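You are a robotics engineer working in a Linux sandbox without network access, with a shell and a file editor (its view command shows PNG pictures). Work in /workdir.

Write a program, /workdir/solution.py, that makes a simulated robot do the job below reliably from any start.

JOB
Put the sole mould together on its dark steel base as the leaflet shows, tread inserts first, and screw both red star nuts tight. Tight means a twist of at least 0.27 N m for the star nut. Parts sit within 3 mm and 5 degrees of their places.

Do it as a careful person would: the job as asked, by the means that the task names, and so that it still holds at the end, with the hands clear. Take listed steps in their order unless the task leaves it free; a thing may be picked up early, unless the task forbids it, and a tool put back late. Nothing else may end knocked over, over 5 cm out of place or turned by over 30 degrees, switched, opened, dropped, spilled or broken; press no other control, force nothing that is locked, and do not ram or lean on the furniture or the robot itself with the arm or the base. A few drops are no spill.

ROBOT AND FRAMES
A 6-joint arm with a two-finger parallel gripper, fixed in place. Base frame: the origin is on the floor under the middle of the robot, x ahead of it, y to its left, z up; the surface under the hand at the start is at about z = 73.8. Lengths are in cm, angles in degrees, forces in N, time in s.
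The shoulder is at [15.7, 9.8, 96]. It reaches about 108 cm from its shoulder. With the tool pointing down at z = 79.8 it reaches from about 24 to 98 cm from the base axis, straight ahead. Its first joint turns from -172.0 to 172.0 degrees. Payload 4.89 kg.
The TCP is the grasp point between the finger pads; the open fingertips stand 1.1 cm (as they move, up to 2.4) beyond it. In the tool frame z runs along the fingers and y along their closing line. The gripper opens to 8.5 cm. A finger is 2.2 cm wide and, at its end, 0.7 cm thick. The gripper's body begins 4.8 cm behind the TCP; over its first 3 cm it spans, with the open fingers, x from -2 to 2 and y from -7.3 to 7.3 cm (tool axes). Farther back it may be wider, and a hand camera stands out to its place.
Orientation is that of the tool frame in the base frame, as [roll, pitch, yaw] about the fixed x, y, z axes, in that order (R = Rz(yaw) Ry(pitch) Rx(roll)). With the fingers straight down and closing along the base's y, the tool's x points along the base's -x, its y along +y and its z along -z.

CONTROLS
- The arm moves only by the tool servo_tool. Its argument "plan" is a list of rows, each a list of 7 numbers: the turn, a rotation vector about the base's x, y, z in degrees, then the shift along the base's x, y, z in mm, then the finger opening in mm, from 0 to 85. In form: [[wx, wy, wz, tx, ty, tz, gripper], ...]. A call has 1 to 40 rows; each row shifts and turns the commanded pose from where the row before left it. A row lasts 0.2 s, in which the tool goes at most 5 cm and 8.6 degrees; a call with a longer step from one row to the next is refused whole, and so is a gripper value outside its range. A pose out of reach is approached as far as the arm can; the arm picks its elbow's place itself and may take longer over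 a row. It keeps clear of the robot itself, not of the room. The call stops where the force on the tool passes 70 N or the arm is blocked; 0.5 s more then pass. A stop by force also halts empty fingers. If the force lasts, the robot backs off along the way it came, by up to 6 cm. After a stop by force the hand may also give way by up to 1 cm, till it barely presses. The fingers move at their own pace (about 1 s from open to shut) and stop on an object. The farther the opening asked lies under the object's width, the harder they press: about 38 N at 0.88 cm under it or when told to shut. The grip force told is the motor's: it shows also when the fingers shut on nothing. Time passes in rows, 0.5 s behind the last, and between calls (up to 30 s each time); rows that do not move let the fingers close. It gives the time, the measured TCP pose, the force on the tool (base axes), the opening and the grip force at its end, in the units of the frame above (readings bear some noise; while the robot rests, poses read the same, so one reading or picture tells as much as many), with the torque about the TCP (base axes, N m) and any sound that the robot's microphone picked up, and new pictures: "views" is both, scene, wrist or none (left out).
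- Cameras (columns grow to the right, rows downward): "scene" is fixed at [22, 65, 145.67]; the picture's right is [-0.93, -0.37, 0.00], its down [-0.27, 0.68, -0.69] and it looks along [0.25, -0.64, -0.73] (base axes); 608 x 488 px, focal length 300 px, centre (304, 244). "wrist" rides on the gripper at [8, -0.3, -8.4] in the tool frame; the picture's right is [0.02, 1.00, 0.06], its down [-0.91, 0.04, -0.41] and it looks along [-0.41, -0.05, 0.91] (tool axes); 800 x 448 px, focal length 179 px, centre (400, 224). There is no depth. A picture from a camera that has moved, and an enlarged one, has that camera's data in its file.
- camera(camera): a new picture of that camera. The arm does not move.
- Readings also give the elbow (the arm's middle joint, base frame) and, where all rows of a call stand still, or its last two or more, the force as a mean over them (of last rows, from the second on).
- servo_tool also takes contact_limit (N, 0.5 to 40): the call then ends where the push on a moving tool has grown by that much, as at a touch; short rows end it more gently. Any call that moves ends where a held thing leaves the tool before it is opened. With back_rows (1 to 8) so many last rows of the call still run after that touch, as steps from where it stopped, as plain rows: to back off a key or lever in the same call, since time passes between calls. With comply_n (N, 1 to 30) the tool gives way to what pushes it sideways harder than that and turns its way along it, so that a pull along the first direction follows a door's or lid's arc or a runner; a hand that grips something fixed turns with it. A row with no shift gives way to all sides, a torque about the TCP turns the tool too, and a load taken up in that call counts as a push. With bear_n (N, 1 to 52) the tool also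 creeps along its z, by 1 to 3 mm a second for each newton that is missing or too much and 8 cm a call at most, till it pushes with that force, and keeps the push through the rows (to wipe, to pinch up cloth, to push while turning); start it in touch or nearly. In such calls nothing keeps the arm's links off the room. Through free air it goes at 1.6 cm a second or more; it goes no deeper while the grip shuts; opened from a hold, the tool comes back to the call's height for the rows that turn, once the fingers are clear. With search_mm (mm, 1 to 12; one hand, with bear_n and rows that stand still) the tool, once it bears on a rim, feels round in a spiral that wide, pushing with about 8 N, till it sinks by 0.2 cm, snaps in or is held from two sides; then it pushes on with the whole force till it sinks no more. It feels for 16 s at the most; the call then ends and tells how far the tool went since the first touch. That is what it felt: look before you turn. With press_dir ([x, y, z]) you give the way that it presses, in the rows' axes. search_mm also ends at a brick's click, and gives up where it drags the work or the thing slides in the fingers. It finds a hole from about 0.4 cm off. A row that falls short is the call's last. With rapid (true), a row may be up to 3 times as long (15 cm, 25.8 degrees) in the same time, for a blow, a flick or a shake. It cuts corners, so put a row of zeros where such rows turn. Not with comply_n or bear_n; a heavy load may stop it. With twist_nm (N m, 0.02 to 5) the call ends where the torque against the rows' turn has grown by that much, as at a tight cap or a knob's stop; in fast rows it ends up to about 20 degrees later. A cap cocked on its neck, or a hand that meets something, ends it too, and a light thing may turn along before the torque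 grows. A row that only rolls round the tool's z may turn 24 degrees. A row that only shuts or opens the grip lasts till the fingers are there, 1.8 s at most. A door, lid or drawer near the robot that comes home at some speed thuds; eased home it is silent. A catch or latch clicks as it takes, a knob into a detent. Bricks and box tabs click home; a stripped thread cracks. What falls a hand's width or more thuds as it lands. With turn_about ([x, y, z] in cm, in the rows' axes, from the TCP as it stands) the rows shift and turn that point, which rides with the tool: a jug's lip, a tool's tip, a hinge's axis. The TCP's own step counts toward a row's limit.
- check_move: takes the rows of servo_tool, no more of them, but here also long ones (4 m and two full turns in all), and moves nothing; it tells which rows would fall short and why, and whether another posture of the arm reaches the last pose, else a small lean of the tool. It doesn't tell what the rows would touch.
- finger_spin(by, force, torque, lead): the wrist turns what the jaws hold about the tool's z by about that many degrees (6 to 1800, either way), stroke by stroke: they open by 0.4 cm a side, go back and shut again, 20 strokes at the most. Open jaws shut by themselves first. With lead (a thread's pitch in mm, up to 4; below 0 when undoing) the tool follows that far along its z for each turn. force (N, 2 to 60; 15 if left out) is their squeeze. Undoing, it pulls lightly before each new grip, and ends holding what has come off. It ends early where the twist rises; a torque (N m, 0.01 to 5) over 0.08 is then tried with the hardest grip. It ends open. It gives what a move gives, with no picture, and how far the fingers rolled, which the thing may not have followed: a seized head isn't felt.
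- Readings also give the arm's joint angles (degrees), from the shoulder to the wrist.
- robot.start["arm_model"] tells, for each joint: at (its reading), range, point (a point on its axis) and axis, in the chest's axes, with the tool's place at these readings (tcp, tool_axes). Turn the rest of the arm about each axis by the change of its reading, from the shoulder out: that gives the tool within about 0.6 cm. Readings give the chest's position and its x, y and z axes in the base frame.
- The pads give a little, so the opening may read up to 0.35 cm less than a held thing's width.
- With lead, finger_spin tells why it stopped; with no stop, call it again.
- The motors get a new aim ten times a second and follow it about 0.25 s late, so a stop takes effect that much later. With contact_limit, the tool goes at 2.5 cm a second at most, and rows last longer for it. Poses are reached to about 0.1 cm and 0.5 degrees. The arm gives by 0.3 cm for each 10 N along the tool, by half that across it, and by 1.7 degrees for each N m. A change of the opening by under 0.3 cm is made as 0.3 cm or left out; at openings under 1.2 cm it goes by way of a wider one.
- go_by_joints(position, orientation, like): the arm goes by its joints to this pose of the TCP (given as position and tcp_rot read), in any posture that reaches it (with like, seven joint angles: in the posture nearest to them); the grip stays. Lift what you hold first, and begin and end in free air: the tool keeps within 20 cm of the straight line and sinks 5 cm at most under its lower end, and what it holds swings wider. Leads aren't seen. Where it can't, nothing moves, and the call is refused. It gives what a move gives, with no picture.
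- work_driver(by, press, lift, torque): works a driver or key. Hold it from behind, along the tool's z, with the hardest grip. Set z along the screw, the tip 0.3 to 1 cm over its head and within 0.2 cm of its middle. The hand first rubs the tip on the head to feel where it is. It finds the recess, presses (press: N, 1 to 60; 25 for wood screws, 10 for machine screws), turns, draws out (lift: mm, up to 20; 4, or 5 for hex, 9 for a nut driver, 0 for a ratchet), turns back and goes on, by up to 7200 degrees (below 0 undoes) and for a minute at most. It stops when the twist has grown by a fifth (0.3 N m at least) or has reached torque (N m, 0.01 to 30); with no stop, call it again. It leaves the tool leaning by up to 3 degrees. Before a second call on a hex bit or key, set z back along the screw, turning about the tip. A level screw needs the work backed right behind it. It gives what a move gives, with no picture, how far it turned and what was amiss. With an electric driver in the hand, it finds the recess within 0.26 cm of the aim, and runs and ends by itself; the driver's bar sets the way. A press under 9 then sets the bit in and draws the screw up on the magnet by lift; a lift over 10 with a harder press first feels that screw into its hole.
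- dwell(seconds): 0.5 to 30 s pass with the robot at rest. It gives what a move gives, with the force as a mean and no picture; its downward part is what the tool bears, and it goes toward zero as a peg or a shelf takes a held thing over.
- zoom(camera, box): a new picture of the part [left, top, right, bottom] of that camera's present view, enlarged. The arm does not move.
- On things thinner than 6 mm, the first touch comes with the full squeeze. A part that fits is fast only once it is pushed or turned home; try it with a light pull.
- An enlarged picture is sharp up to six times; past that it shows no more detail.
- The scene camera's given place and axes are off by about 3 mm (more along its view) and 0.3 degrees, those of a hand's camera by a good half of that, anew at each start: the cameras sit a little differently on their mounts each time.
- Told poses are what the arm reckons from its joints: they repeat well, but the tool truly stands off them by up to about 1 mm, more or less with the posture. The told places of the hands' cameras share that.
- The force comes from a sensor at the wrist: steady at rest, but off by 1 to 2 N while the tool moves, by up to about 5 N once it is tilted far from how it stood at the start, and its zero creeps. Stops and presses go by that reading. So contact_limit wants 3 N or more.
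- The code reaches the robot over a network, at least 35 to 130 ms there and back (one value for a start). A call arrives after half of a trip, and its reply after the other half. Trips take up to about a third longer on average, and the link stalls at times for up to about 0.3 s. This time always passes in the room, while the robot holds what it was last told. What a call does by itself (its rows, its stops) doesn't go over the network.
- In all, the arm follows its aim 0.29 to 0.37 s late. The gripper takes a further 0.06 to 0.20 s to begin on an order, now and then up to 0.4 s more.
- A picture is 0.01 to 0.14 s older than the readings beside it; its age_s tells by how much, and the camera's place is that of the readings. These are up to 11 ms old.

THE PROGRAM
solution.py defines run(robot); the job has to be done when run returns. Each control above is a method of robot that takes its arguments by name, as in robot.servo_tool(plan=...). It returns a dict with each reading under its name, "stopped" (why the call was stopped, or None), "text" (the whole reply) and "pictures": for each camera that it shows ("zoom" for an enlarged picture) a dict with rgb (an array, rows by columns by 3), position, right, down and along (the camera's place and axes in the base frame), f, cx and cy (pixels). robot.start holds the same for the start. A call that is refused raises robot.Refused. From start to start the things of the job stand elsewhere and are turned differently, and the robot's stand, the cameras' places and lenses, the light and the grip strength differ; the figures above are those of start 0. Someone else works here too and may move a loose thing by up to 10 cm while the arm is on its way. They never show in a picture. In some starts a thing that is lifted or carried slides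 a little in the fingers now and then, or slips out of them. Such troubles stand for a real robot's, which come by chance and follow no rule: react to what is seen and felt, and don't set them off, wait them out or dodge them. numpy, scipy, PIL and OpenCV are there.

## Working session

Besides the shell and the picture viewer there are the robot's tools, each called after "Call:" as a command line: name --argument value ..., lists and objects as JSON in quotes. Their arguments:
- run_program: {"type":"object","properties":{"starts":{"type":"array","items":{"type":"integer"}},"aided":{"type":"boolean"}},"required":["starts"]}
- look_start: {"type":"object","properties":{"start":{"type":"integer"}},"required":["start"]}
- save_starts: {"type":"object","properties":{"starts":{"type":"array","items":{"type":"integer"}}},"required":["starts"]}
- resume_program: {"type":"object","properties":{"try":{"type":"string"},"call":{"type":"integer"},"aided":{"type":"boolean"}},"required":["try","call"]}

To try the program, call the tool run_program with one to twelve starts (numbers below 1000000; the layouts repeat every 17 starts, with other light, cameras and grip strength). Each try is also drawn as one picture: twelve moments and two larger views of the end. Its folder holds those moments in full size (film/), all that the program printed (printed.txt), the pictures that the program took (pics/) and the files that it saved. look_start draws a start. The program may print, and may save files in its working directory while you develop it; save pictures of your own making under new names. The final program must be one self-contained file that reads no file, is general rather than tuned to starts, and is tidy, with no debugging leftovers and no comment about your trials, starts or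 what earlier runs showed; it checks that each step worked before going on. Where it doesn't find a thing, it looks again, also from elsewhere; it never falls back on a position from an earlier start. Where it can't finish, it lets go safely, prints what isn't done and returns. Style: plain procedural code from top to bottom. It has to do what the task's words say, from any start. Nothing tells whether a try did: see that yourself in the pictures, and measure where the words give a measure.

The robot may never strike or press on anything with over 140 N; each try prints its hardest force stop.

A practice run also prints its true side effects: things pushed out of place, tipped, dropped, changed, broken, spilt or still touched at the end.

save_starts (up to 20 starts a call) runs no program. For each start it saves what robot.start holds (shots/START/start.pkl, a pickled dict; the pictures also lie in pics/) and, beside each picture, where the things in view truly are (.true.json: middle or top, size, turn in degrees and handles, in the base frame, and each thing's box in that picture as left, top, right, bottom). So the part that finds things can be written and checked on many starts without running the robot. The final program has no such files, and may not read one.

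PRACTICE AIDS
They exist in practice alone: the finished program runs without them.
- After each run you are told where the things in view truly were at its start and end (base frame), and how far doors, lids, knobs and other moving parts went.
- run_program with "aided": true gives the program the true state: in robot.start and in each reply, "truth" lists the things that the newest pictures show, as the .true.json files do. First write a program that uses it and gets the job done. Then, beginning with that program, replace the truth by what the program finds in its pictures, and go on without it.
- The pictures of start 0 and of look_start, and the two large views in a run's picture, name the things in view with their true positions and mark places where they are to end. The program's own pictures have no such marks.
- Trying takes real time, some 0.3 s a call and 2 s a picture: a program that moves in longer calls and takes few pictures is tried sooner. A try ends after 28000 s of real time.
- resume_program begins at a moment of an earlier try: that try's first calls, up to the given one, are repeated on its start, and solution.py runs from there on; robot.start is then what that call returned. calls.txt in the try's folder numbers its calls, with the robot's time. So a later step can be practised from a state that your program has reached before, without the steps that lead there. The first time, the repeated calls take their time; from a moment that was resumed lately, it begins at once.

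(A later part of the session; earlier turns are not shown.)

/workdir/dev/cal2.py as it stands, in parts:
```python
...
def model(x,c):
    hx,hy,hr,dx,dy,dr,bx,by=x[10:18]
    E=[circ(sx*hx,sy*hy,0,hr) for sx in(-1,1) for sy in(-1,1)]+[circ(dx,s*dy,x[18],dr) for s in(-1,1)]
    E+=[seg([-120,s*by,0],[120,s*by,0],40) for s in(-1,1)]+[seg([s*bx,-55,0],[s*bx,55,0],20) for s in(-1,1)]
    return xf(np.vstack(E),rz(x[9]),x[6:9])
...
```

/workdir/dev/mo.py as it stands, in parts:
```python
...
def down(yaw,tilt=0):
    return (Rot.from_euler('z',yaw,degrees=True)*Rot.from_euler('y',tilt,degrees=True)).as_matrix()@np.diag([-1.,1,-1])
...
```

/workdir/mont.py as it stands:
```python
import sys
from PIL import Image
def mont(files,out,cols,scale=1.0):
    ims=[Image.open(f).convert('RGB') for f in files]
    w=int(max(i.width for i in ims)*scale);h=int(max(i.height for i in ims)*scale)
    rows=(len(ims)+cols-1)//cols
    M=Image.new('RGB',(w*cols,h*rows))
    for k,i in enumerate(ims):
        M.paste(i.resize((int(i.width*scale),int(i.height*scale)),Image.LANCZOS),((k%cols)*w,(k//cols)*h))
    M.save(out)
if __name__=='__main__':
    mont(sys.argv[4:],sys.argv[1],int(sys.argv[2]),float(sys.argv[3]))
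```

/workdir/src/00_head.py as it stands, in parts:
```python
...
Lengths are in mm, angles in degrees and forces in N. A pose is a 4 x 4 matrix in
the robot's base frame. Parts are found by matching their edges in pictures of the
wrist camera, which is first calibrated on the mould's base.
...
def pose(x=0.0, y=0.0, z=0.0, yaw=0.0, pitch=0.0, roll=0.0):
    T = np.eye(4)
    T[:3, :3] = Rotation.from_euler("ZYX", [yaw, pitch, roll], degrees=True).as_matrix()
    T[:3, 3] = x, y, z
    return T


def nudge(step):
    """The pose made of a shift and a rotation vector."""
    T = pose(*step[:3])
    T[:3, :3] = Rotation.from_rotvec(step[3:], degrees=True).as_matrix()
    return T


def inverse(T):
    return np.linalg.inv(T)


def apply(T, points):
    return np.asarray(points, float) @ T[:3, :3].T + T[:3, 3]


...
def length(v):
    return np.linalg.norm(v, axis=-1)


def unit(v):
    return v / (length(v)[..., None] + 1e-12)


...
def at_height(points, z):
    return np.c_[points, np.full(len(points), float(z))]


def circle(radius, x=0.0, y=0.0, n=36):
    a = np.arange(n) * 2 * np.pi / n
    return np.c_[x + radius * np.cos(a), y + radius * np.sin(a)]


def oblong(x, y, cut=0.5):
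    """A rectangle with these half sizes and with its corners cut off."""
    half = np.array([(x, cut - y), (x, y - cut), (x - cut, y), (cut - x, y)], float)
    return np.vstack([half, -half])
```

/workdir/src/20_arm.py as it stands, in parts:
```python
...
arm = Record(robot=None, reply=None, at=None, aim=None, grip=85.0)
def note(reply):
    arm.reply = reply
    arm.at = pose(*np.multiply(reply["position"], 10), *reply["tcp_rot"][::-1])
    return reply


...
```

```bash
cd /workdir/src; cat > 10_parts.py <<'EOF'
# ---------------------------------------------------------------- the things

def shape(tiers, rings=(), colour=None, period=360, two_sided=False, rests=("up", "over")):
    """A thing's model.

    tiers are prisms (outline, bottom, top, chamfer); rings are holes or marks
    (x, y, z, radius, goes through). The thing looks the same after a turn by period
    about its z (0: after any turn) and, if two_sided, also upside down.
    """
    solids = []
    for outline, low, high, chamfer in tiers:
        outline = np.array(outline, float)
        if cv2.contourArea(outline.astype(np.float32), oriented=True) < 0:
            outline = outline[::-1]
        corner = outline.min(0) - 2
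        mask = np.zeros(((outline.max(0) + 2 - corner) * 5).astype(int)[::-1], np.uint8)
        cv2.fillPoly(mask, [((outline - corner) * 5).round().astype(np.int32)], 1)
        solids.append(Record(outline=outline, low=low, high=high, chamfer=chamfer,
                             corner=corner, mask=cv2.erode(mask, None, iterations=2)))
    return Record(tiers=solids, rings=rings, colour=colour, period=period, rests=rests,
                  two_sided=two_sided, height=max(t.high for t in solids))


HEEL = [(-26.9, 21), (-41.5, 21.5), (-54, 21.2), (-64.4, 19.7), (-72.2, 16.2), (-77.6, 11.5),
        (-80.5, 6), (-81.4, 0), (-80.7, -5.4), (-78.1, -10.5), (-73, -15.5), (-65.8, -19.3),
        (-55.6, -21), (-41.6, -21.7), (-26.9, -22.4)]
WAIST = [(-25.1, 21.2), (-13.9, 20.8), (0.4, 22.8), (12.9, 25.3), (24.9, 27.9), (33.2, 29),
         (33.2, -29.2), (21.5, -29.1), (5.7, -27.2), (-6.7, -24.9), (-18, -23.6), (-25.1, -22.9)]
TOE = [(35, 29.3), (48.5, 28.8), (59.2, 26.5), (67.9, 22.3), (75.5, 16.8), (80.1, 10.3),
       (81.9, 3.4), (81, -4.1), (78, -10), (70.2, -17.9), (60.8, -23.2), (47.5, -26.9), (35, -28.6)]
ORANGE = [(-97.9, 1.1), (-97.9, 51.8), (-96.6, 54.5), (-94, 55.5), (94, 55.5), (96.6, 54.5),
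          (97.9, 51.8), (97.9, 1.1), (83.1, 1.1), (82.4, 10), (77.1, 17.8), (69.7, 23.8),
          (60.2, 28.4), (49, 30.8), (36.9, 31.5), (24.6, 29.9), (0.2, 24.9), (-13.2, 23),
          (-40.5, 23.4), (-53.7, 23.2), (-65.2, 21.8), (-73.7, 18), (-79.8, 12.8), (-82.4, 8),
          (-83.1, 1.1)]
GREEN = [(-97.9, -1.1), (-97.9, -51.8), (-96.6, -54.5), (-94, -55.5), (94, -55.5), (96.6, -54.5),
         (97.9, -51.8), (97.9, -1.1), (82.6, -1.1), (82.1, -4.4), (78.1, -12.2), (71.3, -19.1),
         (61.4, -24.8), (47.8, -28.5), (33.7, -30.3), (19.8, -30.6), (-19.1, -25), (-31.5, -24.1),
         (-56, -22.9), (-67, -21.1), (-74.9, -17), (-80.5, -11.6), (-82.6, -7.5), (-83.2, -1.1)]
STAR = [(13 * np.cos(a) + 7 * np.cos(a + b), 13 * np.sin(a) + 7 * np.sin(a + b))
        for a in np.radians(range(0, 360, 60)) for b in np.radians(np.arange(-98, 98, 19.6))]
PIN_PLACES = [(-70, 44), (70, 44), (-70, -44), (70, -44)]
STUD_PLACES = [(-111, 0), (111, 0)]
VENT_PLACES = [(-52, 0), (52, 0)]
DOWELS = [(-68, 4), (-40, 2.8), (-16, 4), (24, 2.8), (46, 4), (68, 2.8)]
BASE_HEIGHT = 24

SHAPES = {
    "base": shape([(oblong(135, 65, 3), -BASE_HEIGHT, 0, 1)]
                  + [(circle(r, x, n=12), 0, 7, 1.2) for x, r in DOWELS]
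                  + [(circle(5, *p, n=18), 0, 40, 1) for p in STUD_PLACES]
                  + [(oblong(12, 12) + (x, 0), -BASE_HEIGHT, -18, 2) for x in (-146, 146)],
                  [(*p, -1, 6.3, False) for p in PIN_PLACES]
                  + [(112, y, 0.2, 6, False) for y in (-44, 44)], rests=("up",)),
    "rack": shape([(oblong(100, 18, 2), 0, 26, 0.8)],
                  [(25, 0, 25.5, 3.8, False), (75, 0, 25.5, 6.8, False)], rests=("up",)),
    "heel insert": shape([(HEEL, 0, 8.7, 0.4)],
                         [(-68, 0, 8.4, 4.7, True), (-40, 0, 8.4, 3.5, True)], "brass"),
    "waist insert": shape([(WAIST, 0, 9, 0.4)],
                          [(-16, 0, 8.7, 4.7, True), (4, 0, 8.7, 8.7, True),
                           (24, 0, 8.7, 3.5, True)], "brass"),
    "toe insert": shape([(TOE, 0, 8.7, 0.4)],
                        [(46, 0, 8.4, 4.7, True), (68, 0, 8.4, 3.5, True)], "brass"),
    "size slug": shape([(circle(8), 0, 13, 0.6)], [], "copper", 0, rests=("up", "over", "side")),
    "guide pin": shape([(circle(6), 2.5, 50, 2.5), (circle(4), 0, 2.5, 0)],
                       [(0, 0, 50, 3.5, False)], None, 0, True, ("up", "side")),
    "orange wall": shape([(ORANGE, 0, 14, 0.5)],
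                         [(-70, 44, 13.7, 7, True), (70, 44, 13.7, 7, True),
                          (88, 44, 14.1, 6, False)], "steel"),
    "green wall": shape([(GREEN, 0, 14, 0.5)],
                        [(-70, -44, 13.7, 7, True), (70, -44, 13.7, 7, True),
                         (88, -44, 14.1, 6, False)], "steel"),
    "top plate": shape([(oblong(127.2, 56, 39), 0, 8, 0.5), (oblong(31.5, 14, 3), 8, 24, 0.8)],
                       [(*p, 7.6, 6.9, True) for p in PIN_PLACES]
                       + [(*p, 7.6, 6.2, True) for p in STUD_PLACES]
                       + [(*p, 7.6, 3.5, True) for p in VENT_PLACES]
                       + [(0, 0, 23.4, 6.4, False)], "steel", 180, rests=("up",)),
    "vent pin": shape([(circle(7), 8, 20, 1.2), (circle(3, n=18), 0, 8, 0)],
                      [(0, 0, 20, 5.8, False)], "blue", 0, rests=("up", "over", "side")),
    "sprue bush": shape([(circle(12), 22, 32, 1), (circle(6), 0, 22, 0)],
                        [(0, 0, 32, 3.5, False)], "brass", 0, rests=("up", "over", "side")),
    "collar": shape([(circle(14), 0, 9, 0.2)], [(0, 0, 8.8, 5.7, True)], "steel", 0, True, ("up",)),
    "star nut": shape([(STAR, 9, 21, 1), (circle(9), 0, 9, 0)], [(0, 0, 20.5, 5.9, False)],
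                      "red", 60),
}


EOF
```

```text
(no output)
```

Call:
run_program --starts '[9,10,11,12,13,14,15,16]' --aided true

```text
start 9: the program ran to its end; ended at 38 s after 35 calls; force stops 0; side effects: none; picture: runs/009_start9/film.png
truly, at the start (base frame, cm): toe tread insert middle [38.8, 24.4, 74.2], turned -137.0 degrees; waist tread insert middle [76.0, 42.4, 74.2], turned 40.0 degrees; heel tread insert middle [69.0, -2.9, 74.2], turned 47.0 degrees; copper size slug middle [65.8, 9.1, 74.4], turned -101.0 degrees; green dotted mould wall middle [83.6, -50.2, 74.4], turned 81.0 degrees; orange dotted mould wall middle [54.2, 30.2, 74.4], turned -57.0 degrees; mould top plate middle [34.9, -11.1, 74.9], turned 130.0 degrees; guide pin middle [68.8, 32.3, 76.6], turned 180.0 degrees; guide pin middle [68.8, 27.3, 76.6], turned 180.0 degrees; vent pin middle [78.1, 22.8, 74.7], turned -17.0 degrees; sprue bush middle [69.8, 47.2, 75.3], turned 126.0 degrees; clamp collar middle [32.0, 7.6, 74.2], turned 81.0 degrees; guide pin middle [73.3, -31.7, 76.6], turned 180.0 degrees; guide pin middle [73.2, -36.7, 76.6], turned 180.0 degrees; vent pin middle [68.3, -13.4, 74.7], turned -42.0 degrees; clamp collar middle [60.9, -26.5, 74.2], turned -161.0 degrees
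truly, at the end (base frame, cm): toe tread insert middle [38.8, 24.4, 74.2], turned -137.0 degrees; waist tread insert middle [76.0, 42.4, 74.2], turned 40.0 degrees; heel tread insert middle [69.0, -2.9, 74.2], turned 47.0 degrees; copper size slug middle [65.8, 9.1, 74.4], turned -101.0 degrees; green dotted mould wall middle [83.6, -50.2, 74.4], turned 81.0 degrees; orange dotted mould wall middle [54.2, 30.2, 74.4], turned -57.0 degrees; mould top plate middle [34.9, -11.1, 74.9], turned 130.0 degrees; guide pin middle [68.8, 27.3, 76.6], turned 180.0 degrees; sprue bush middle [69.8, 47.2, 75.3], turned 126.0 degrees; clamp collar middle [32.0, 7.6, 74.2], turned 81.0 degrees; guide pin middle [73.3, -31.7, 76.6], turned 180.0 degrees; guide pin middle [73.2, -36.7, 76.6], turned 180.0 degrees; vent pin middle [68.3, -13.4, 74.7], turned -42.0 degrees; clamp collar middle [60.9, -26.5, 74.2], turned -161.0 degrees; star nut middle [81.9, 29.1, 74.8], turned -169.0 degrees; star nut middle [51.7, 13.0, 74.8], turned -95.0 degrees

start 10: the program ran to its end; ended at 37 s after 35 calls; force stops 0; side effects: none; picture: runs/009_start10/film.png
truly, at the start (base frame, cm): toe tread insert middle [49.6, 4.7, 73.5], turned 162.0 degrees; waist tread insert middle [87.7, 51.0, 73.5], turned 40.0 degrees; heel tread insert middle [78.0, 0.0, 73.5], turned 98.0 degrees; copper size slug middle [57.2, 43.5, 73.7], turned -137.0 degrees; green dotted mould wall middle [79.0, -15.4, 73.7], turned 88.0 degrees; orange dotted mould wall middle [49.8, 25.2, 73.7], turned 82.0 degrees; mould top plate middle [50.7, -29.7, 74.2], turned -121.0 degrees; guide pin middle [78.8, 44.4, 75.9], turned -177.0 degrees; guide pin middle [79.0, 39.4, 75.9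], turned -177.0 degrees; vent pin middle [65.5, 27.3, 74.1], turned -163.0 degrees; sprue bush middle [76.7, 10.8, 74.6], turned 73.0 degrees; clamp collar middle [56.0, -5.4, 73.5], turned 68.0 degrees; guide pin middle [86.9, -19.3, 75.9], turned -177.0 degrees; clamp collar middle [62.9, 25.8, 73.5], turned 142.0 degrees; star nut middle [58.7, 29.7, 74.1], turned -75.0 degrees; star nut middle [101.2, -25.0, 74.1], turned 62.0 degrees
truly, at the end (base frame, cm): toe tread insert middle [49.6, 4.7, 73.5], turned 162.0 degrees; heel tread insert middle [78.0, 0.0, 73.5], turned 98.0 degrees; copper size slug middle [57.2, 43.5, 73.7], turned -137.0 degrees; green dotted mould wall middle [79.0, -15.4, 73.7], turned 88.0 degrees; orange dotted mould wall middle [49.8, 25.2, 73.7], turned 82.0 degrees; mould top plate middle [50.7, -29.7, 74.2], turned -121.0 degrees; vent pin middle [65.5, 27.3, 74.1], turned -163.0 degrees; sprue bush middle [76.7, 10.8, 74.6], turned 73.0 degrees; clamp collar middle [56.0, -5.4, 73.5], turned 68.0 degrees; guide pin middle [86.9, -19.3, 75.9], turned -177.0 degrees; guide pin middle [87.1, -24.3, 75.9], turned -177.0 degrees; clamp collar middle [62.9, 25.8, 73.5], turned 142.0 degrees; star nut middle [58.7, 29.7, 74.1], turned -75.0 degrees; star nut middle [101.2, -25.0, 74.1], turned 62.0 degrees; mould leaflet middle [97.6, 5.8, 86.3], turned -87.0 degrees

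start 11: the program ran to its end; ended at 39 s after 35 calls; force stops 0; side effects: none; picture: runs/009_start11/film.png
truly, at the start (base frame, cm): toe tread insert middle [43.6, 62.6, 74.5], turned 16.0 degrees; waist tread insert middle [33.8, 57.9, 74.5], turned -131.0 degrees; heel tread insert middle [60.8, 28.7, 74.5], turned 112.0 degrees; copper size slug middle [43.1, 44.3, 74.7], turned 3.0 degrees; green dotted mould wall middle [92.6, -25.4, 74.7], turned 71.0 degrees; orange dotted mould wall middle [38.8, 27.4, 74.7], turned -78.0 degrees; mould top plate middle [41.1, -32.2, 75.2], turned 176.0 degrees; guide pin middle [65.0, 50.3, 76.9], turned -173.0 degrees; guide pin middle [65.5, 45.4, 76.9], turned -173.0 degrees; vent pin middle [48.9, 36.6, 75.0], turned 69.0 degrees; sprue bush middle [66.4, 24.5, 75.6], turned -16.0 degrees; clamp collar middle [53.8, 63.9, 74.5], turned 21.0 degrees; guide pin middle [77.3, -12.7, 76.9], turned -173.0 degrees; guide pin middle [77.9, -17.6, 76.9], turned -173.0 degrees; vent pin middle [54.1, -12.5, 75.0], turned -23.0 degrees; clamp collar middle [71.5, -18.9, 74.5], turned 61.0 degrees
truly, at the end (base frame, cm): toe tread insert middle [43.6, 62.6, 74.5], turned 16.0 degrees; waist tread insert middle [33.8, 57.9, 74.5], turned -131.0 degrees; heel tread insert middle [60.8, 28.7, 74.5], turned 112.0 degrees; green dotted mould wall middle [92.6, -25.4, 74.7], turned 71.0 degrees; orange dotted mould wall middle [38.8, 27.4, 74.7], turned -78.0 degrees; mould top plate middle [41.1, -32.2, 75.2], turned 176.0 degrees; vent pin middle [48.9, 36.6, 75.0], turned 69.0 degrees; sprue bush middle [66.4, 24.5, 75.6], turned -16.0 degrees; guide pin middle [77.3, -12.7, 76.9], turned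 -173.0 degrees; guide pin middle [77.9, -17.6, 76.9], turned -173.0 degrees; vent pin middle [54.1, -12.5, 75.0], turned -23.0 degrees; clamp collar middle [71.5, -18.9, 74.5], turned 61.0 degrees; star nut middle [76.1, 49.0, 75.1], turned -175.0 degrees; star nut middle [39.3, -4.8, 75.1], turned 11.0 degrees; mould leaflet middle [83.4, 12.2, 87.3], turned -86.0 degrees

start 12: the program ran to its end; ended at 39 s after 35 calls; force stops 0; side effects: none; picture: runs/009_start12/film.png
truly, at the start (base frame, cm): toe tread insert middle [79.2, 1.4, 73.5], turned 13.0 degrees; waist tread insert middle [89.3, 39.7, 73.5], turned -156.0 degrees; heel tread insert middle [69.8, 37.8, 73.5], turned -171.0 degrees; copper size slug middle [88.2, -38.2, 73.7], turned -48.0 degrees; green dotted mould wall middle [96.3, 24.2, 73.7], turned -113.0 degrees; orange dotted mould wall middle [66.2, -43.2, 73.7], turned -116.0 degrees; mould top plate middle [48.7, -45.8, 74.2], turned -110.0 degrees; guide pin middle [85.1, 29.3, 75.9], turned 174.0 degrees; guide pin middle [84.5, 24.4, 75.9], turned 174.0 degrees; vent pin middle [83.4, 7.0, 74.0], turned 59.0 degrees; sprue bush middle [50.2, 9.9, 74.6], turned 108.0 degrees; clamp collar middle [78.7, -13.1, 73.5], turned -16.0 degrees; guide pin middle [83.0, -34.8, 75.9], turned 174.0 degrees; guide pin middle [82.5, -39.8, 75.9], turned 174.0 degrees; vent pin middle [59.7, -28.1, 74.0], turned -121.0 degrees; clamp collar middle [61.2, 15.5, 73.5], turned -179.0 degrees
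truly, at the end (base frame, cm): toe tread insert middle [79.2, 1.4, 73.5], turned 13.0 degrees; waist tread insert middle [89.3, 39.7, 73.5], turned -156.0 degrees; heel tread insert middle [69.8, 37.8, 73.5], turned -171.0 degrees; copper size slug middle [88.2, -38.2, 73.7], turned -48.0 degrees; green dotted mould wall middle [96.3, 24.2, 73.7], turned -113.0 degrees; orange dotted mould wall middle [66.2, -43.2, 73.7], turned -116.0 degrees; mould top plate middle [48.7, -45.8, 74.2], turned -110.0 degrees; guide pin middle [85.1, 29.3, 75.9], turned 174.0 degrees; guide pin middle [84.5, 24.4, 75.9], turned 174.0 degrees; sprue bush middle [50.2, 9.9, 74.6], turned 108.0 degrees; clamp collar middle [78.7, -13.1, 73.5], turned -16.0 degrees; guide pin middle [83.0, -34.8, 75.9], turned 174.0 degrees; guide pin middle [82.5, -39.8, 75.9], turned 174.0 degrees; vent pin middle [59.7, -28.1, 74.0], turned -121.0 degrees; clamp collar middle [61.2, 15.5, 73.5], turned -179.0 degrees; star nut middle [49.1, -7.8, 74.1], turned 55.0 degrees

start 13: the program ran to its end; ended at 41 s after 35 calls; force stops 0; side effects: none; picture: runs/009_start13/film.png
truly, at the start (base frame, cm): toe tread insert middle [38.4, 19.3, 73.6], turned -164.0 degrees; waist tread insert middle [50.6, 38.9, 73.6], turned -1.0 degrees; heel tread insert middle [74.2, -19.3, 73.6], turned 100.0 degrees; copper size slug middle [70.9, -13.2, 73.8], turned 84.0 degrees; green dotted mould wall middle [67.7, -41.1, 73.8], turned 74.0 degrees; orange dotted mould wall middle [56.1, 10.9, 73.8], turned -7.0 degrees; mould top plate middle [48.2, -27.0, 74.3], turned -39.0 degrees; guide pin middle [70.7, 32.7, 76.0], turned -177.0 degrees; guide pin middle [71.0,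 27.7, 76.0], turned -177.0 degrees; vent pin middle [58.2, 41.5, 74.1], turned -170.0 degrees; sprue bush middle [50.7, 17.9, 74.7], turned 162.0 degrees; clamp collar middle [82.8, 18.0, 73.6], turned 103.0 degrees; guide pin middle [79.0, -30.9, 76.0], turned -177.0 degrees; guide pin middle [79.3, -35.9, 76.0], turned -177.0 degrees; vent pin middle [66.8, -26.4, 74.1], turned -11.0 degrees; clamp collar middle [65.1, 48.2, 73.6], turned 99.0 degrees
truly, at the end (base frame, cm): toe tread insert middle [38.4, 19.3, 73.6], turned -164.0 degrees; waist tread insert middle [50.6, 38.9, 73.6], turned -1.0 degrees; heel tread insert middle [74.2, -19.3, 73.6], turned 100.0 degrees; copper size slug middle [70.9, -13.2, 73.8], turned 84.0 degrees; green dotted mould wall middle [67.7, -41.1, 73.8], turned 74.0 degrees; orange dotted mould wall middle [56.1, 10.9, 73.8], turned -7.0 degrees; mould top plate middle [48.2, -27.0, 74.3], turned -39.0 degrees; sprue bush middle [50.7, 17.9, 74.7], turned 162.0 degrees; guide pin middle [79.0, -30.9, 76.0], turned -177.0 degrees; guide pin middle [79.3, -35.9, 76.0], turned -177.0 degrees; vent pin middle [66.8, -26.4, 74.1], turned -11.0 degrees; star nut middle [61.1, 33.7, 74.2], turned -124.0 degrees; star nut middle [54.5, 26.8, 74.2], turned 72.0 degrees; mould leaflet middle [89.6, -5.9, 86.4], turned -87.0 degrees

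start 14: the program ran to its end; ended at 41 s after 35 calls; force stops 0; side effects: none; picture: runs/009_start14/film.png
truly, at the start (base frame, cm): toe tread insert middle [64.9, 42.1, 74.3], turned 88.0 degrees; waist tread insert middle [85.8, 28.4, 74.3], turned -13.0 degrees; heel tread insert middle [72.9, 1.4, 74.3], turned 137.0 degrees; copper size slug middle [43.1, 28.3, 74.5], turned 57.0 degrees; green dotted mould wall middle [41.9, 3.2, 74.6], turned -34.0 degrees; orange dotted mould wall middle [72.7, -43.2, 74.6], turned -111.0 degrees; mould top plate middle [45.5, -20.7, 75.1], turned -4.0 degrees; guide pin middle [73.2, 40.2, 76.8], turned -178.0 degrees; guide pin middle [73.4, 35.2, 76.8], turned -178.0 degrees; vent pin middle [49.3, 8.5, 74.9], turned 80.0 degrees; sprue bush middle [63.9, 36.5, 75.5], turned -3.0 degrees; clamp collar middle [64.6, 21.6, 74.3], turned 46.0 degrees; guide pin middle [80.7, -23.5, 76.8], turned -178.0 degrees; guide pin middle [80.9, -28.5, 76.8], turned -178.0 degrees; vent pin middle [73.4, -4.4, 74.9], turned -128.0 degrees; clamp collar middle [69.4, 10.2, 74.3], turned 22.0 degrees
truly, at the end (base frame, cm): toe tread insert middle [64.9, 42.1, 74.3], turned 88.0 degrees; waist tread insert middle [85.8, 28.4, 74.3], turned -13.0 degrees; heel tread insert middle [72.9, 1.4, 74.3], turned 137.0 degrees; copper size slug middle [43.1, 28.3, 74.5], turned 57.0 degrees; green dotted mould wall middle [41.9, 3.2, 74.6], turned -34.0 degrees; orange dotted mould wall middle [72.7, -43.2, 74.6], turned -111.0 degrees; mould top plate middle [45.5, -20.7, 75.1], turned -4.0 degrees; vent pin middle [49.3, 8.5, 74.9], turned 80.0 degrees; sprue bush middle [63.9, 36.5, 75.5], turned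 -3.0 degrees; clamp collar middle [64.6, 21.6, 74.3], turned 46.0 degrees; guide pin middle [80.7, -23.5, 76.8], turned -178.0 degrees; guide pin middle [80.9, -28.5, 76.8], turned -178.0 degrees; vent pin middle [73.4, -4.4, 74.9], turned -128.0 degrees; clamp collar middle [69.4, 10.2, 74.3], turned 22.0 degrees; star nut middle [75.7, 14.9, 74.9], turned -102.0 degrees; star nut middle [74.1, -9.5, 74.9], turned 158.0 degrees

start 15: the program ran to its end; ended at 37 s after 35 calls; force stops 0; side effects: none; picture: runs/009_start15/film.png
truly, at the start (base frame, cm): toe tread insert middle [68.6, 36.1, 74.8], turned -152.0 degrees; waist tread insert middle [79.4, 45.1, 74.8], turned 164.0 degrees; heel tread insert middle [91.3, -38.8, 74.8], turned 58.0 degrees; copper size slug middle [54.6, -17.3, 75.0], turned -173.0 degrees; green dotted mould wall middle [75.2, 15.9, 75.0], turned -74.0 degrees; orange dotted mould wall middle [77.4, -41.5, 75.0], turned -88.0 degrees; mould top plate middle [56.6, -48.3, 75.5], turned -54.0 degrees; guide pin middle [83.0, 30.9, 77.2], turned 177.0 degrees; guide pin middle [82.8, 25.9, 77.2], turned 177.0 degrees; vent pin middle [62.9, 17.4, 75.0], turned 35.0 degrees; sprue bush middle [71.1, 30.4, 75.9], turned -9.0 degrees; clamp collar middle [77.5, -17.5, 74.8], turned -137.0 degrees; guide pin middle [84.8, -33.3, 77.2], turned 177.0 degrees; guide pin middle [84.6, -38.3, 77.2], turned 177.0 degrees; vent pin middle [62.9, -26.3, 75.3], turned 150.0 degrees; clamp collar middle [75.1, -6.2, 74.8], turned -33.0 degrees
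truly, at the end (base frame, cm): toe tread insert middle [68.6, 36.1, 74.8], turned -152.0 degrees; waist tread insert middle [79.4, 45.1, 74.8], turned 164.0 degrees; heel tread insert middle [91.3, -38.8, 74.8], turned 58.0 degrees; copper size slug middle [54.6, -17.3, 75.0], turned -173.0 degrees; green dotted mould wall middle [75.2, 15.9, 75.0], turned -74.0 degrees; orange dotted mould wall middle [77.4, -41.5, 75.0], turned -88.0 degrees; mould top plate middle [56.6, -48.3, 75.5], turned -54.0 degrees; vent pin middle [62.9, 17.4, 75.0], turned 35.0 degrees; sprue bush middle [71.1, 30.4, 75.9], turned -9.0 degrees; clamp collar middle [77.5, -17.5, 74.8], turned -137.0 degrees; guide pin middle [84.8, -33.3, 77.2], turned 177.0 degrees; guide pin middle [84.6, -38.3, 77.2], turned 177.0 degrees; vent pin middle [62.9, -26.3, 75.3], turned 150.0 degrees; clamp collar middle [75.1, -6.2, 74.8], turned -33.0 degrees; star nut middle [60.8, 15.5, 75.4], turned 17.0 degrees; mould leaflet middle [93.3, -8.6, 87.6], turned -90.0 degrees

start 16: the program ran to its end; ended at 41 s after 35 calls; force stops 0; side effects: none; picture: runs/009_start16/film.png
truly, at the start (base frame, cm): toe tread insert middle [43.0, 47.9, 73.9], turned 58.0 degrees; waist tread insert middle [67.0, -4.1, 73.9], turned -135.0 degrees; heel tread insert middle [57.4, 46.6, 73.9], turned 59.0 degrees; green dotted mould wall middle [54.6, 34.3, 74.1], turned 3.0 degrees; orange dotted mould wall middle [66.2, -33.5, 74.1], turned -91.0 degrees; mould top plate middle [45.5, -42.9, 74.6], turned -157.0 degrees; guide pin middle [70.9, 35.0, 76.3], turned 179.0 degrees; guide pin middle [70.8, 30.0, 76.3], turned 179.0 degrees; vent pin middle [71.4, 7.8, 74.4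], turned 154.0 degrees; sprue bush middle [45.2, 19.2, 75.0], turned -95.0 degrees; clamp collar middle [44.6, 1.2, 73.9], turned 29.0 degrees; guide pin middle [75.0, -29.1, 76.3], turned 179.0 degrees; guide pin middle [74.9, -34.0, 76.3], turned 179.0 degrees; vent pin middle [71.2, -20.3, 74.4], turned 164.0 degrees; clamp collar middle [46.7, -22.1, 73.9], turned 63.0 degrees; star nut middle [81.6, 41.7, 74.5], turned -87.0 degrees
truly, at the end (base frame, cm): toe tread insert middle [43.0, 47.9, 73.9], turned 58.0 degrees; waist tread insert middle [67.0, -4.1, 73.9], turned -135.0 degrees; heel tread insert middle [57.4, 46.6, 73.9], turned 59.0 degrees; green dotted mould wall middle [54.6, 34.3, 74.1], turned 3.0 degrees; orange dotted mould wall middle [66.2, -33.5, 74.1], turned -91.0 degrees; mould top plate middle [45.5, -42.9, 74.6], turned -157.0 degrees; vent pin middle [71.4, 7.8, 74.4], turned 154.0 degrees; sprue bush middle [45.2, 19.2, 75.0], turned -95.0 degrees; clamp collar middle [44.6, 1.2, 73.9], turned 29.0 degrees; guide pin middle [75.0, -29.1, 76.3], turned 179.0 degrees; guide pin middle [74.9, -34.0, 76.3], turned 179.0 degrees; vent pin middle [71.2, -20.3, 74.4], turned 164.0 degrees; clamp collar middle [46.7, -22.1, 73.9], turned 63.0 degrees; star nut middle [81.6, 41.7, 74.5], turned -87.0 degrees; star nut middle [88.5, -35.5, 74.5], turned -73.0 degrees; mould leaflet middle [84.2, -2.3, 86.7], turned -91.0 degrees
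```

```bash
cd /workdir
cd src; cat > 30_eye.py <<'EOF'
# ---------------------------------------------------------------- seeing

eye = Record(mount=None, f=None, size=None, error=np.eye(4))
RESTING = (5, 5, 1.0, 0.1, 0.1, 5)    # how far each coordinate of a fitted pose may stray
LOOSE = (3, 3, 3, 10, 10, 10)


def camera_pose(picture):
    T = np.eye(4)
    axes = np.transpose([picture[k] for k in ("right", "down", "along")])
    T[:3, :3] = Rotation.from_matrix(axes).as_matrix()
    T[:3, 3] = np.multiply(picture["position"], 10)
    return T


def lens(view):
    """The calibrated pose of the camera that took a view."""
    return view.told @ eye.error


def project(view, points):
    q = apply(inverse(lens(view)), points)
    return q[:, :2] / np.maximum(q[:, 2:], 1) * view.f + view.centre


def sample(image, pixels):
    pixels = pixels.astype(np.float32).reshape(len(pixels), -1, 2)
    return cv2.remap(image, pixels, None, cv2.INTER_LINEAR)


def make_view(picture):
    """A picture with its camera, its grain, and a mask of what the hand leaves free."""
    view = Record(rgb=picture["rgb"], told=camera_pose(picture), f=picture["f"], tool=arm.at,
                  centre=np.array([picture["cx"], picture["cy"]]) - 0.5)
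    free = np.full(view.rgb.shape[:2], 255, np.uint8)
    for box in finger_boxes(opening()):
        hull = cv2.convexHull(project(view, apply(arm.at, corners(box))).astype(np.int32))
        cv2.fillConvexPoly(free, hull, 0)
    view.free = cv2.erode(free, None, iterations=4, borderValue=0)
    slope = ndimage.gaussian_filter(view.rgb.astype(np.float32), (1.3, 0.8, 0), (0, 1, 0))
    view.grain = max(0.5, float(np.median(length(slope[::3, ::3]))))
    return view


def look(points):
    """An enlarged wrist picture that takes in these points."""
    q = apply(inverse(arm.at @ eye.mount), points)
    pixels = np.clip(q[:, :2] / np.maximum(q[:, 2:], 1) * eye.f + eye.size / 2, 0, eye.size)
    half = eye.size / 2 * np.clip((np.ptp(pixels, axis=0) / eye.size).max(), 1 / 6, 1)
    middle = np.clip((pixels.min(0) + pixels.max(0)) / 2, half, eye.size - half)
    box = np.r_[middle - half, middle + half].round().astype(int).tolist()
    return make_view(arm.robot.zoom(camera="wrist", box=box)["pictures"]["zoom"])


def in_view(view, points):
    return sample(view.free, project(view, points))[:, 0] == 255


def hidden(points, origin, things):
    """Which of the points the things hide from a camera at origin."""
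    result = np.zeros(len(points), bool)
    for thing in things:
        into = inverse(thing.pose)
        p = apply(into, points)
        ray = unit(apply(into, origin) - p) + 1e-9
        for tier in thing.shape.tiers:
            a = (np.r_[tier.outline.min(0), tier.low] - p) / ray
            b = (np.r_[tier.outline.max(0), tier.high - tier.chamfer] - p) / ray
            near, far = np.maximum(np.minimum(a, b).max(1), 0.8), np.maximum(a, b).min(1)
            hit = np.flatnonzero(near < far)
            if len(hit):
                along = np.linspace(near[hit], far[hit], 9)[..., None]
                result[hit] |= within(tier, p[hit] + along * ray[hit]).any(0)
    return result


def model_edges(thing, view, others=()):
    """Points on the thing's edges that the view should show, and their directions."""
    origin = lens(view)[:3, 3]
    e = apply(inverse(thing.pose), origin)
    edges = []
    for tier in thing.shape.tiers:
        p, t = tier.rim
        out = np.c_[t[:, 1], -t[:, 0]]
        side = ((e[:2] - p) * out).sum(1)
        facing = side > 0
        bevel = facing | (side + e[2] - tier.high > 0)
        for keep, rim, z in ((bevel, p, tier.high - tier.chamfer),
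                             (~bevel & (e[2] > tier.high), p - out * tier.chamfer, tier.high),
                             (facing | (e[2] < tier.low), p, tier.low)):
            edges.append(np.c_[at_height(rim, z), at_height(t, 0)][keep])
        for i in np.flatnonzero(facing != np.roll(facing, 1)):
            x, y = p[i] if abs(side[i]) < abs(side[i - 1]) else p[i - 1]
            edges += [[(x, y, z, 0, 0, 1)]
                      for z in np.arange(tier.low + 1, tier.high - tier.chamfer - 0.5, 1.5)]
    for x, y, z, radius, through in thing.shape.rings:
        if e[2] > z or through and e[2] < 0:
            p, t = resample(circle(radius, x, y), 24)
            edges.append(np.c_[at_height(p, z if e[2] > z else 0.3), at_height(t, 0)])
    edges = np.vstack(edges)
    points = apply(thing.pose, edges[:, :3])
    keep = in_view(view, points) & ~hidden(points, origin, [thing, *others])
    return points[keep], edges[keep, 3:] @ thing.pose[:3, :3].T


def nearest_edges(view, points, directions, span):
    """Search span mm to both sides of each model edge for the picture's edge.

    Gives the offsets in mm, the way in which each is measured, and which were found.
    """
    camera = lens(view)
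    q = apply(inverse(camera), points)
    pixels = project(view, points)
    along = unit(project(view, points + 0.1 * directions) - pixels)
    across = np.c_[along[:, 1], -along[:, 0]]
    way = np.c_[across, -(across * q[:, :2]).sum(1) / q[:, 2]] * view.f / q[:, 2:]
    scale = length(way)
    width = np.maximum(span * scale, 1.5)[:, None]
    steps = np.arange(-int(width.max()) - 3, int(width.max()) + 3.1, 0.5)
    line = pixels[:, None] + steps[:, None] * across[:, None]
    profile = np.mean([sample(view.rgb, line + k * along[:, None]) for k in (-1.5, 0, 1.5)], 0)
    slope = 2 * length(ndimage.gaussian_filter1d(profile, 1.6, axis=1, order=1))
    peak = (slope >= np.roll(slope, 1, 1)) & (slope > np.roll(slope, -1, 1))
    peak &= (slope > 2.5 * view.grain) & (abs(steps) <= width) & (sample(view.free, line) > 0)
    merit = peak * np.minimum(slope, 12 * view.grain) ** 0.5 * np.exp(-(steps / width) ** 2)
    k, i = merit.argmax(1), np.arange(len(points))
    a, b, c = slope[i, k - 1], slope[i, k], slope[i, k + 1]
    offset = steps[k] + 0.25 * np.clip((a - c) / (a - 2 * b + c - 1e-9), -1, 1)
    return offset / scale, unit(way) @ camera[:3, :3].T, merit[i, k] > 0


def fit(thing, views, stray, others=(), span=2.5, calibrate=False):
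    """The thing at the pose where its edges fit the views best.

    Its score is the share of the edges that were found there. With calibrate, the
    camera's place on the hand is fitted as well.
    """
    thing = put(thing, thing.pose, score=0.0, seen=0)
    stray = np.r_[stray, (2, 2, 2, 0.3, 0.3, 0.3) if calibrate else ()]
    total = np.zeros(len(stray))
    for reach in np.r_[span, np.geomspace(span, 0.6, 5)]:
        middle = centre(thing)
        rows, offsets, found = [], [], []
        for view in views:
            points, directions = model_edges(thing, view, others)
            if len(points) < 8:
                continue
            offset, way, ok = nearest_edges(view, points, directions, reach)
            row = [way, np.radians(np.cross(points - middle, way))]
            if calibrate:
                local = way @ lens(view)[:3, :3]
                row += [-local, -np.radians(np.cross(apply(inverse(lens(view)), points), local))]
            rows.append(np.hstack(row))
            offsets.append(offset)
            found.append(ok)
        if not rows:
            return put(thing, thing.pose, score=0.0, seen=0)
        rows, offsets, found = np.vstack(rows), np.hstack(offsets), np.hstack(found)
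        step = np.zeros(len(stray))
        for softness in (0.7, 0.4, 0.25, 0.25):
            weight = found / (1 + ((offsets - rows @ step) / (softness * reach)) ** 2)
            step = np.linalg.solve(rows.T * weight @ rows + np.diag(stray ** -2.0),
                                   rows.T @ (weight * offsets) - total * stray ** -2.0)
        total += step
        thing.pose = pose(*middle) @ nudge(step[:6]) @ pose(*-middle) @ thing.pose
        if calibrate:
            eye.error = eye.error @ nudge(step[6:])
        thing.score = np.mean(found & (abs(offsets - rows @ step) < 0.5))
        thing.seen = len(found)
    return thing


def top_view(view, image, z, low, size):
    """An image of the view, mapped onto the level plane z at 1 mm a pixel."""
    square = np.array([(0, 0), (100, 0), (100, 100), (0, 100)]) + lens(view)[:2, 3]
    mapping = cv2.getPerspectiveTransform(project(view, at_height(square, z)).astype(np.float32),
                                          (square - low).astype(np.float32))
    return cv2.warpPerspective(image, mapping, size)


def edge_maps(views, z, low, high):
    """For each of 12 directions, a map of the edges on the level plane z."""
    size = tuple((high - low).astype(int).tolist())
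    x, y = np.meshgrid(*(np.arange(n, dtype=np.float32) for n in size), sparse=True)
    nearest = np.full(size[::-1], np.inf, np.float32)
    field = np.zeros(size[::-1], np.complex64)
    for view in views:
        foot = (lens(view)[:3, 3] - np.r_[low, z]).astype(np.float32)
        distance = (x - foot[0]) ** 2 + (y - foot[1]) ** 2 + foot[2] ** 2
        take = (cv2.erode(top_view(view, view.free, z, low, size), None) == 255) & (distance < nearest)
        smooth = cv2.GaussianBlur(view.rgb, (0, 0), max(0.8, 0.5 * view.f / foot[2]))
        flat = top_view(view, smooth, z, low, size)
        slope = cv2.Sobel(flat, cv2.CV_32F, 1, 0)[take] + 1j * cv2.Sobel(flat, cv2.CV_32F, 0, 1)[take]
        field[take] = (slope ** 2).sum(1) / (8 * view.grain) ** 2
        nearest[take] = distance[take]
    strength = np.clip(np.sqrt(abs(field)) - 1.5, 0, 4.4)
    field /= abs(field) + 1e-6
    maps = []
    for k in range(12):
        agreement = np.clip(3 * (field * complex(np.exp(-2j * np.pi * k / 12))).real - 1.7, 0, 1)
        maps.append(cv2.dilate((strength * agreement + 0.5).astype(np.uint8), np.ones((2, 2))))
    return maps


def match(maps, points, directions, yaws, count):
    """The best places (x, y, yaw) of a flat edge pattern in the edge maps."""
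    chosen = np.linspace(0, len(points) - 1, min(len(points), 63)).astype(int)
    points = points[chosen] @ (1, 1j)
    normals = np.angle(directions[chosen] @ (1j, -1), deg=True)
    rim = int(abs(points).max()) + 2
    rows, columns = maps[0].shape[0] // 2, maps[0].shape[1] // 2
    phases = {(k, i, j): np.pad(m, rim)[i::2, j::2].copy()
              for (k, m), i, j in product(enumerate(maps), (0, 1), (0, 1))}
    best, best_yaw = np.zeros((rows, columns), np.uint8), np.zeros((rows, columns))
    for yaw in yaws:
        total = np.zeros_like(best)
        turned = np.round(points * np.exp(1j * np.radians(yaw))) + rim * (1 + 1j)
        for p, k in zip(turned, np.round((normals + yaw) / 15).astype(int) % 12):
            (top, i), (left, j) = divmod(int(p.imag), 2), divmod(int(p.real), 2)
            total += phases[k, i, j][top:top + rows, left:left + columns]
        best_yaw[total > best] = yaw
        np.maximum(best, total, out=best)
    places = []
    while len(places) < count and best.max() > 1.6 * len(points):
        row, column = np.unravel_index(best.argmax(), best.shape)
        places.append((2 * column - 0.5, 2 * row - 0.5, best_yaw[row, column], best.max() / 4 / len(points)))
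        cv2.circle(best, (int(column), int(row)), 4, 0, -1)
    return places


EOF
python3 - <<'EOF'
import re
p='/workdir/src/00_head.py'; s=open(p).read()
s+='''def resample(outline, n):
    """n evenly spaced points on a closed outline, and its direction at each."""
    sides = np.roll(outline, -1, 0) - outline
    ends = np.cumsum(length(sides))
    along = (np.arange(n) + 0.5) * ends[-1] / n
    i = np.searchsorted(ends, along)
    return outline[i] + sides[i] + unit(sides[i]) * (along - ends[i])[:, None], unit(sides[i])


def corners(box):
    """The corners of a box that is given by its ranges along x, y and z."""
    return np.array(list(product(*box)), float)


'''
open(p,'w').write(s)
p='/workdir/src/10_parts.py'; s=open(p).read()
s=s.replace('''        solids.append(Record(outline=outline, low=low, high=high, chamfer=chamfer,
''','''        perimeter = cv2.arcLength(outline.astype(np.float32), True)
        rim = resample(outline, int(5.5 * perimeter ** 0.5))
        solids.append(Record(outline=outline, low=low, high=high, chamfer=chamfer, rim=rim,
''').replace('''    return Record(tiers=solids,''','''    body = solids[0]
    area = cv2.moments(body.outline.astype(np.float32))
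    middle = np.array([area["m10"] / area["m00"], area["m01"] / area["m00"], (body.low + body.high) / 2])
    return Record(middle=middle, radius=length(body.outline - middle[:2]).max(), tiers=solids,''')
s+='''def make_thing(kind, T):
    return Record(kind=kind, shape=SHAPES[kind], pose=T, score=0.0, seen=0, placed=False)


def put(thing, T, **changes):
    """A copy of the thing at another pose."""
    return Record(**{**vars(thing), "pose": T, **changes})


def centre(thing):
    return apply(thing.pose, thing.shape.middle)


def within(tier, points):
    """Which points, in the thing's own frame, lie inside the tier's outline."""
    cell = np.clip((points[..., :2] - tier.corner) * 5, 0, np.array(tier.mask.shape[::-1]) - 1)
    return tier.mask[cell[..., 1].astype(int), cell[..., 0].astype(int)] > 0


'''
open(p,'w').write(s)
p='/workdir/src/20_arm.py'; s=open(p).read()
s+='''def opening():
    return 10 * arm.reply["gripper_width"]


def fingertip(width):
    """How far the fingertips stand beyond the TCP at this opening."""
    return np.sqrt(55 ** 2 - (width / 2 - 6.2) ** 2) - 31.2


def finger_boxes(width):
    """Boxes round both fingers, in the tool frame."""
    half, tip = width / 2, fingertip(width)
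    boxes = [((-11, 11), (half, half + 7.5), (tip - 38, tip)),
             ((-9, 9), (half + 2, half + 12), (tip - 38, tip - 17)),
             ((-14, 14), (half + 2, half + 24), (tip - 52, tip - 38))]
    return boxes + [(x, (-y[1], -y[0]), z) for x, y, z in boxes]


'''
open(p,'w').write(s)
EOF
cd ../dev; cat > off.py <<'EOF'
import glob,pickle,time,sys,os
os.environ['OPENBLAS_NUM_THREADS']='1'
for f in sorted(glob.glob('/workdir/src/*.py')): exec(compile(open(f).read(),f,'exec'))
np.set_printoptions(suppress=True,precision=2,linewidth=170)
NAMES={'toe tread insert':'toe insert','waist tread insert':'waist insert','heel tread insert':'heel insert','copper size slug':'size slug','green dotted mould wall':'green wall','orange dotted mould wall':'orange wall','mould top plate':'top plate','clamp collar':'collar','mould leaflet':'leaflet'}
def load(s):
    L=pickle.load(open(glob.glob(f'/workdir/runs/00[89]_start{s}/log.pkl')[0],'rb')); V={}; T=[]; eye.error=np.eye(4)
    for v in L:
        for t in v['truth'] or []:
            t['kind']=NAMES.get(t['name'],t['name']); t['c']=np.array(t['centre'])*10
            if not any(u['kind']==t['kind'] and length(u['c']-t['c'])<10 for u in T): T.append(t)
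        if 'rgb' in v:
            arm.at=v['at']; arm.reply={'gripper_width':v['width']}; V.setdefault(v['name'],[]).append(make_view(v))
    return V,T
def save(n,im): cv2.imwrite('/workdir/pics/'+n+'.png',np.ascontiguousarray(im[...,::-1]))
def draw(view,things,others=()):
    im=view.rgb.copy()
    for t in things:
        P=model_edges(t,view,others)[0]
        if len(P):
            for u in project(view,P): cv2.circle(im,tuple(np.round(u*16).astype(int)),12,(0,255,0),-1,cv2.LINE_AA,4)
    im[cv2.morphologyEx(view.free,cv2.MORPH_GRADIENT,np.ones((2,2)))>0]=(255,0,255)
    return im
def tile(ims,n):
    ims=ims+[0*ims[0]]*(-len(ims)%n); return np.vstack([np.hstack(ims[i:i+n]) for i in range(0,len(ims),n)])
EOF
cat > t1.py <<'EOF'
from off import *
V,T=load(12)
print([t for t in T if t['kind'] not in SHAPES],len(T))
print([round(v.grain,2) for v in V['survey']])
save('a',cv2.resize(tile([draw(v,[]) for v in V['survey']+V['first']+V['cal'][:5]],4),None,fx=.55,fy=.55,interpolation=cv2.INTER_AREA))
EOF
python3 t1.py
```

```text
[] 16
[0.97, 0.89, 0.91, 1.04, 0.92, 1.05, 0.98, 1.02, 0.96, 0.91, 0.91, 0.87, 0.82, 0.88]/workdir/src/20_arm.py:59: RuntimeWarning: invalid value encountered in sqrt
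  return np.sqrt(55 ** 2 - (width / 2 - 6.2) ** 2) - 31.2
/workdir/src/30_eye.py:37: RuntimeWarning: invalid value encountered in cast
  hull = cv2.convexHull(project(view, apply(arm.at, corners(box))).astype(np.int32))
```

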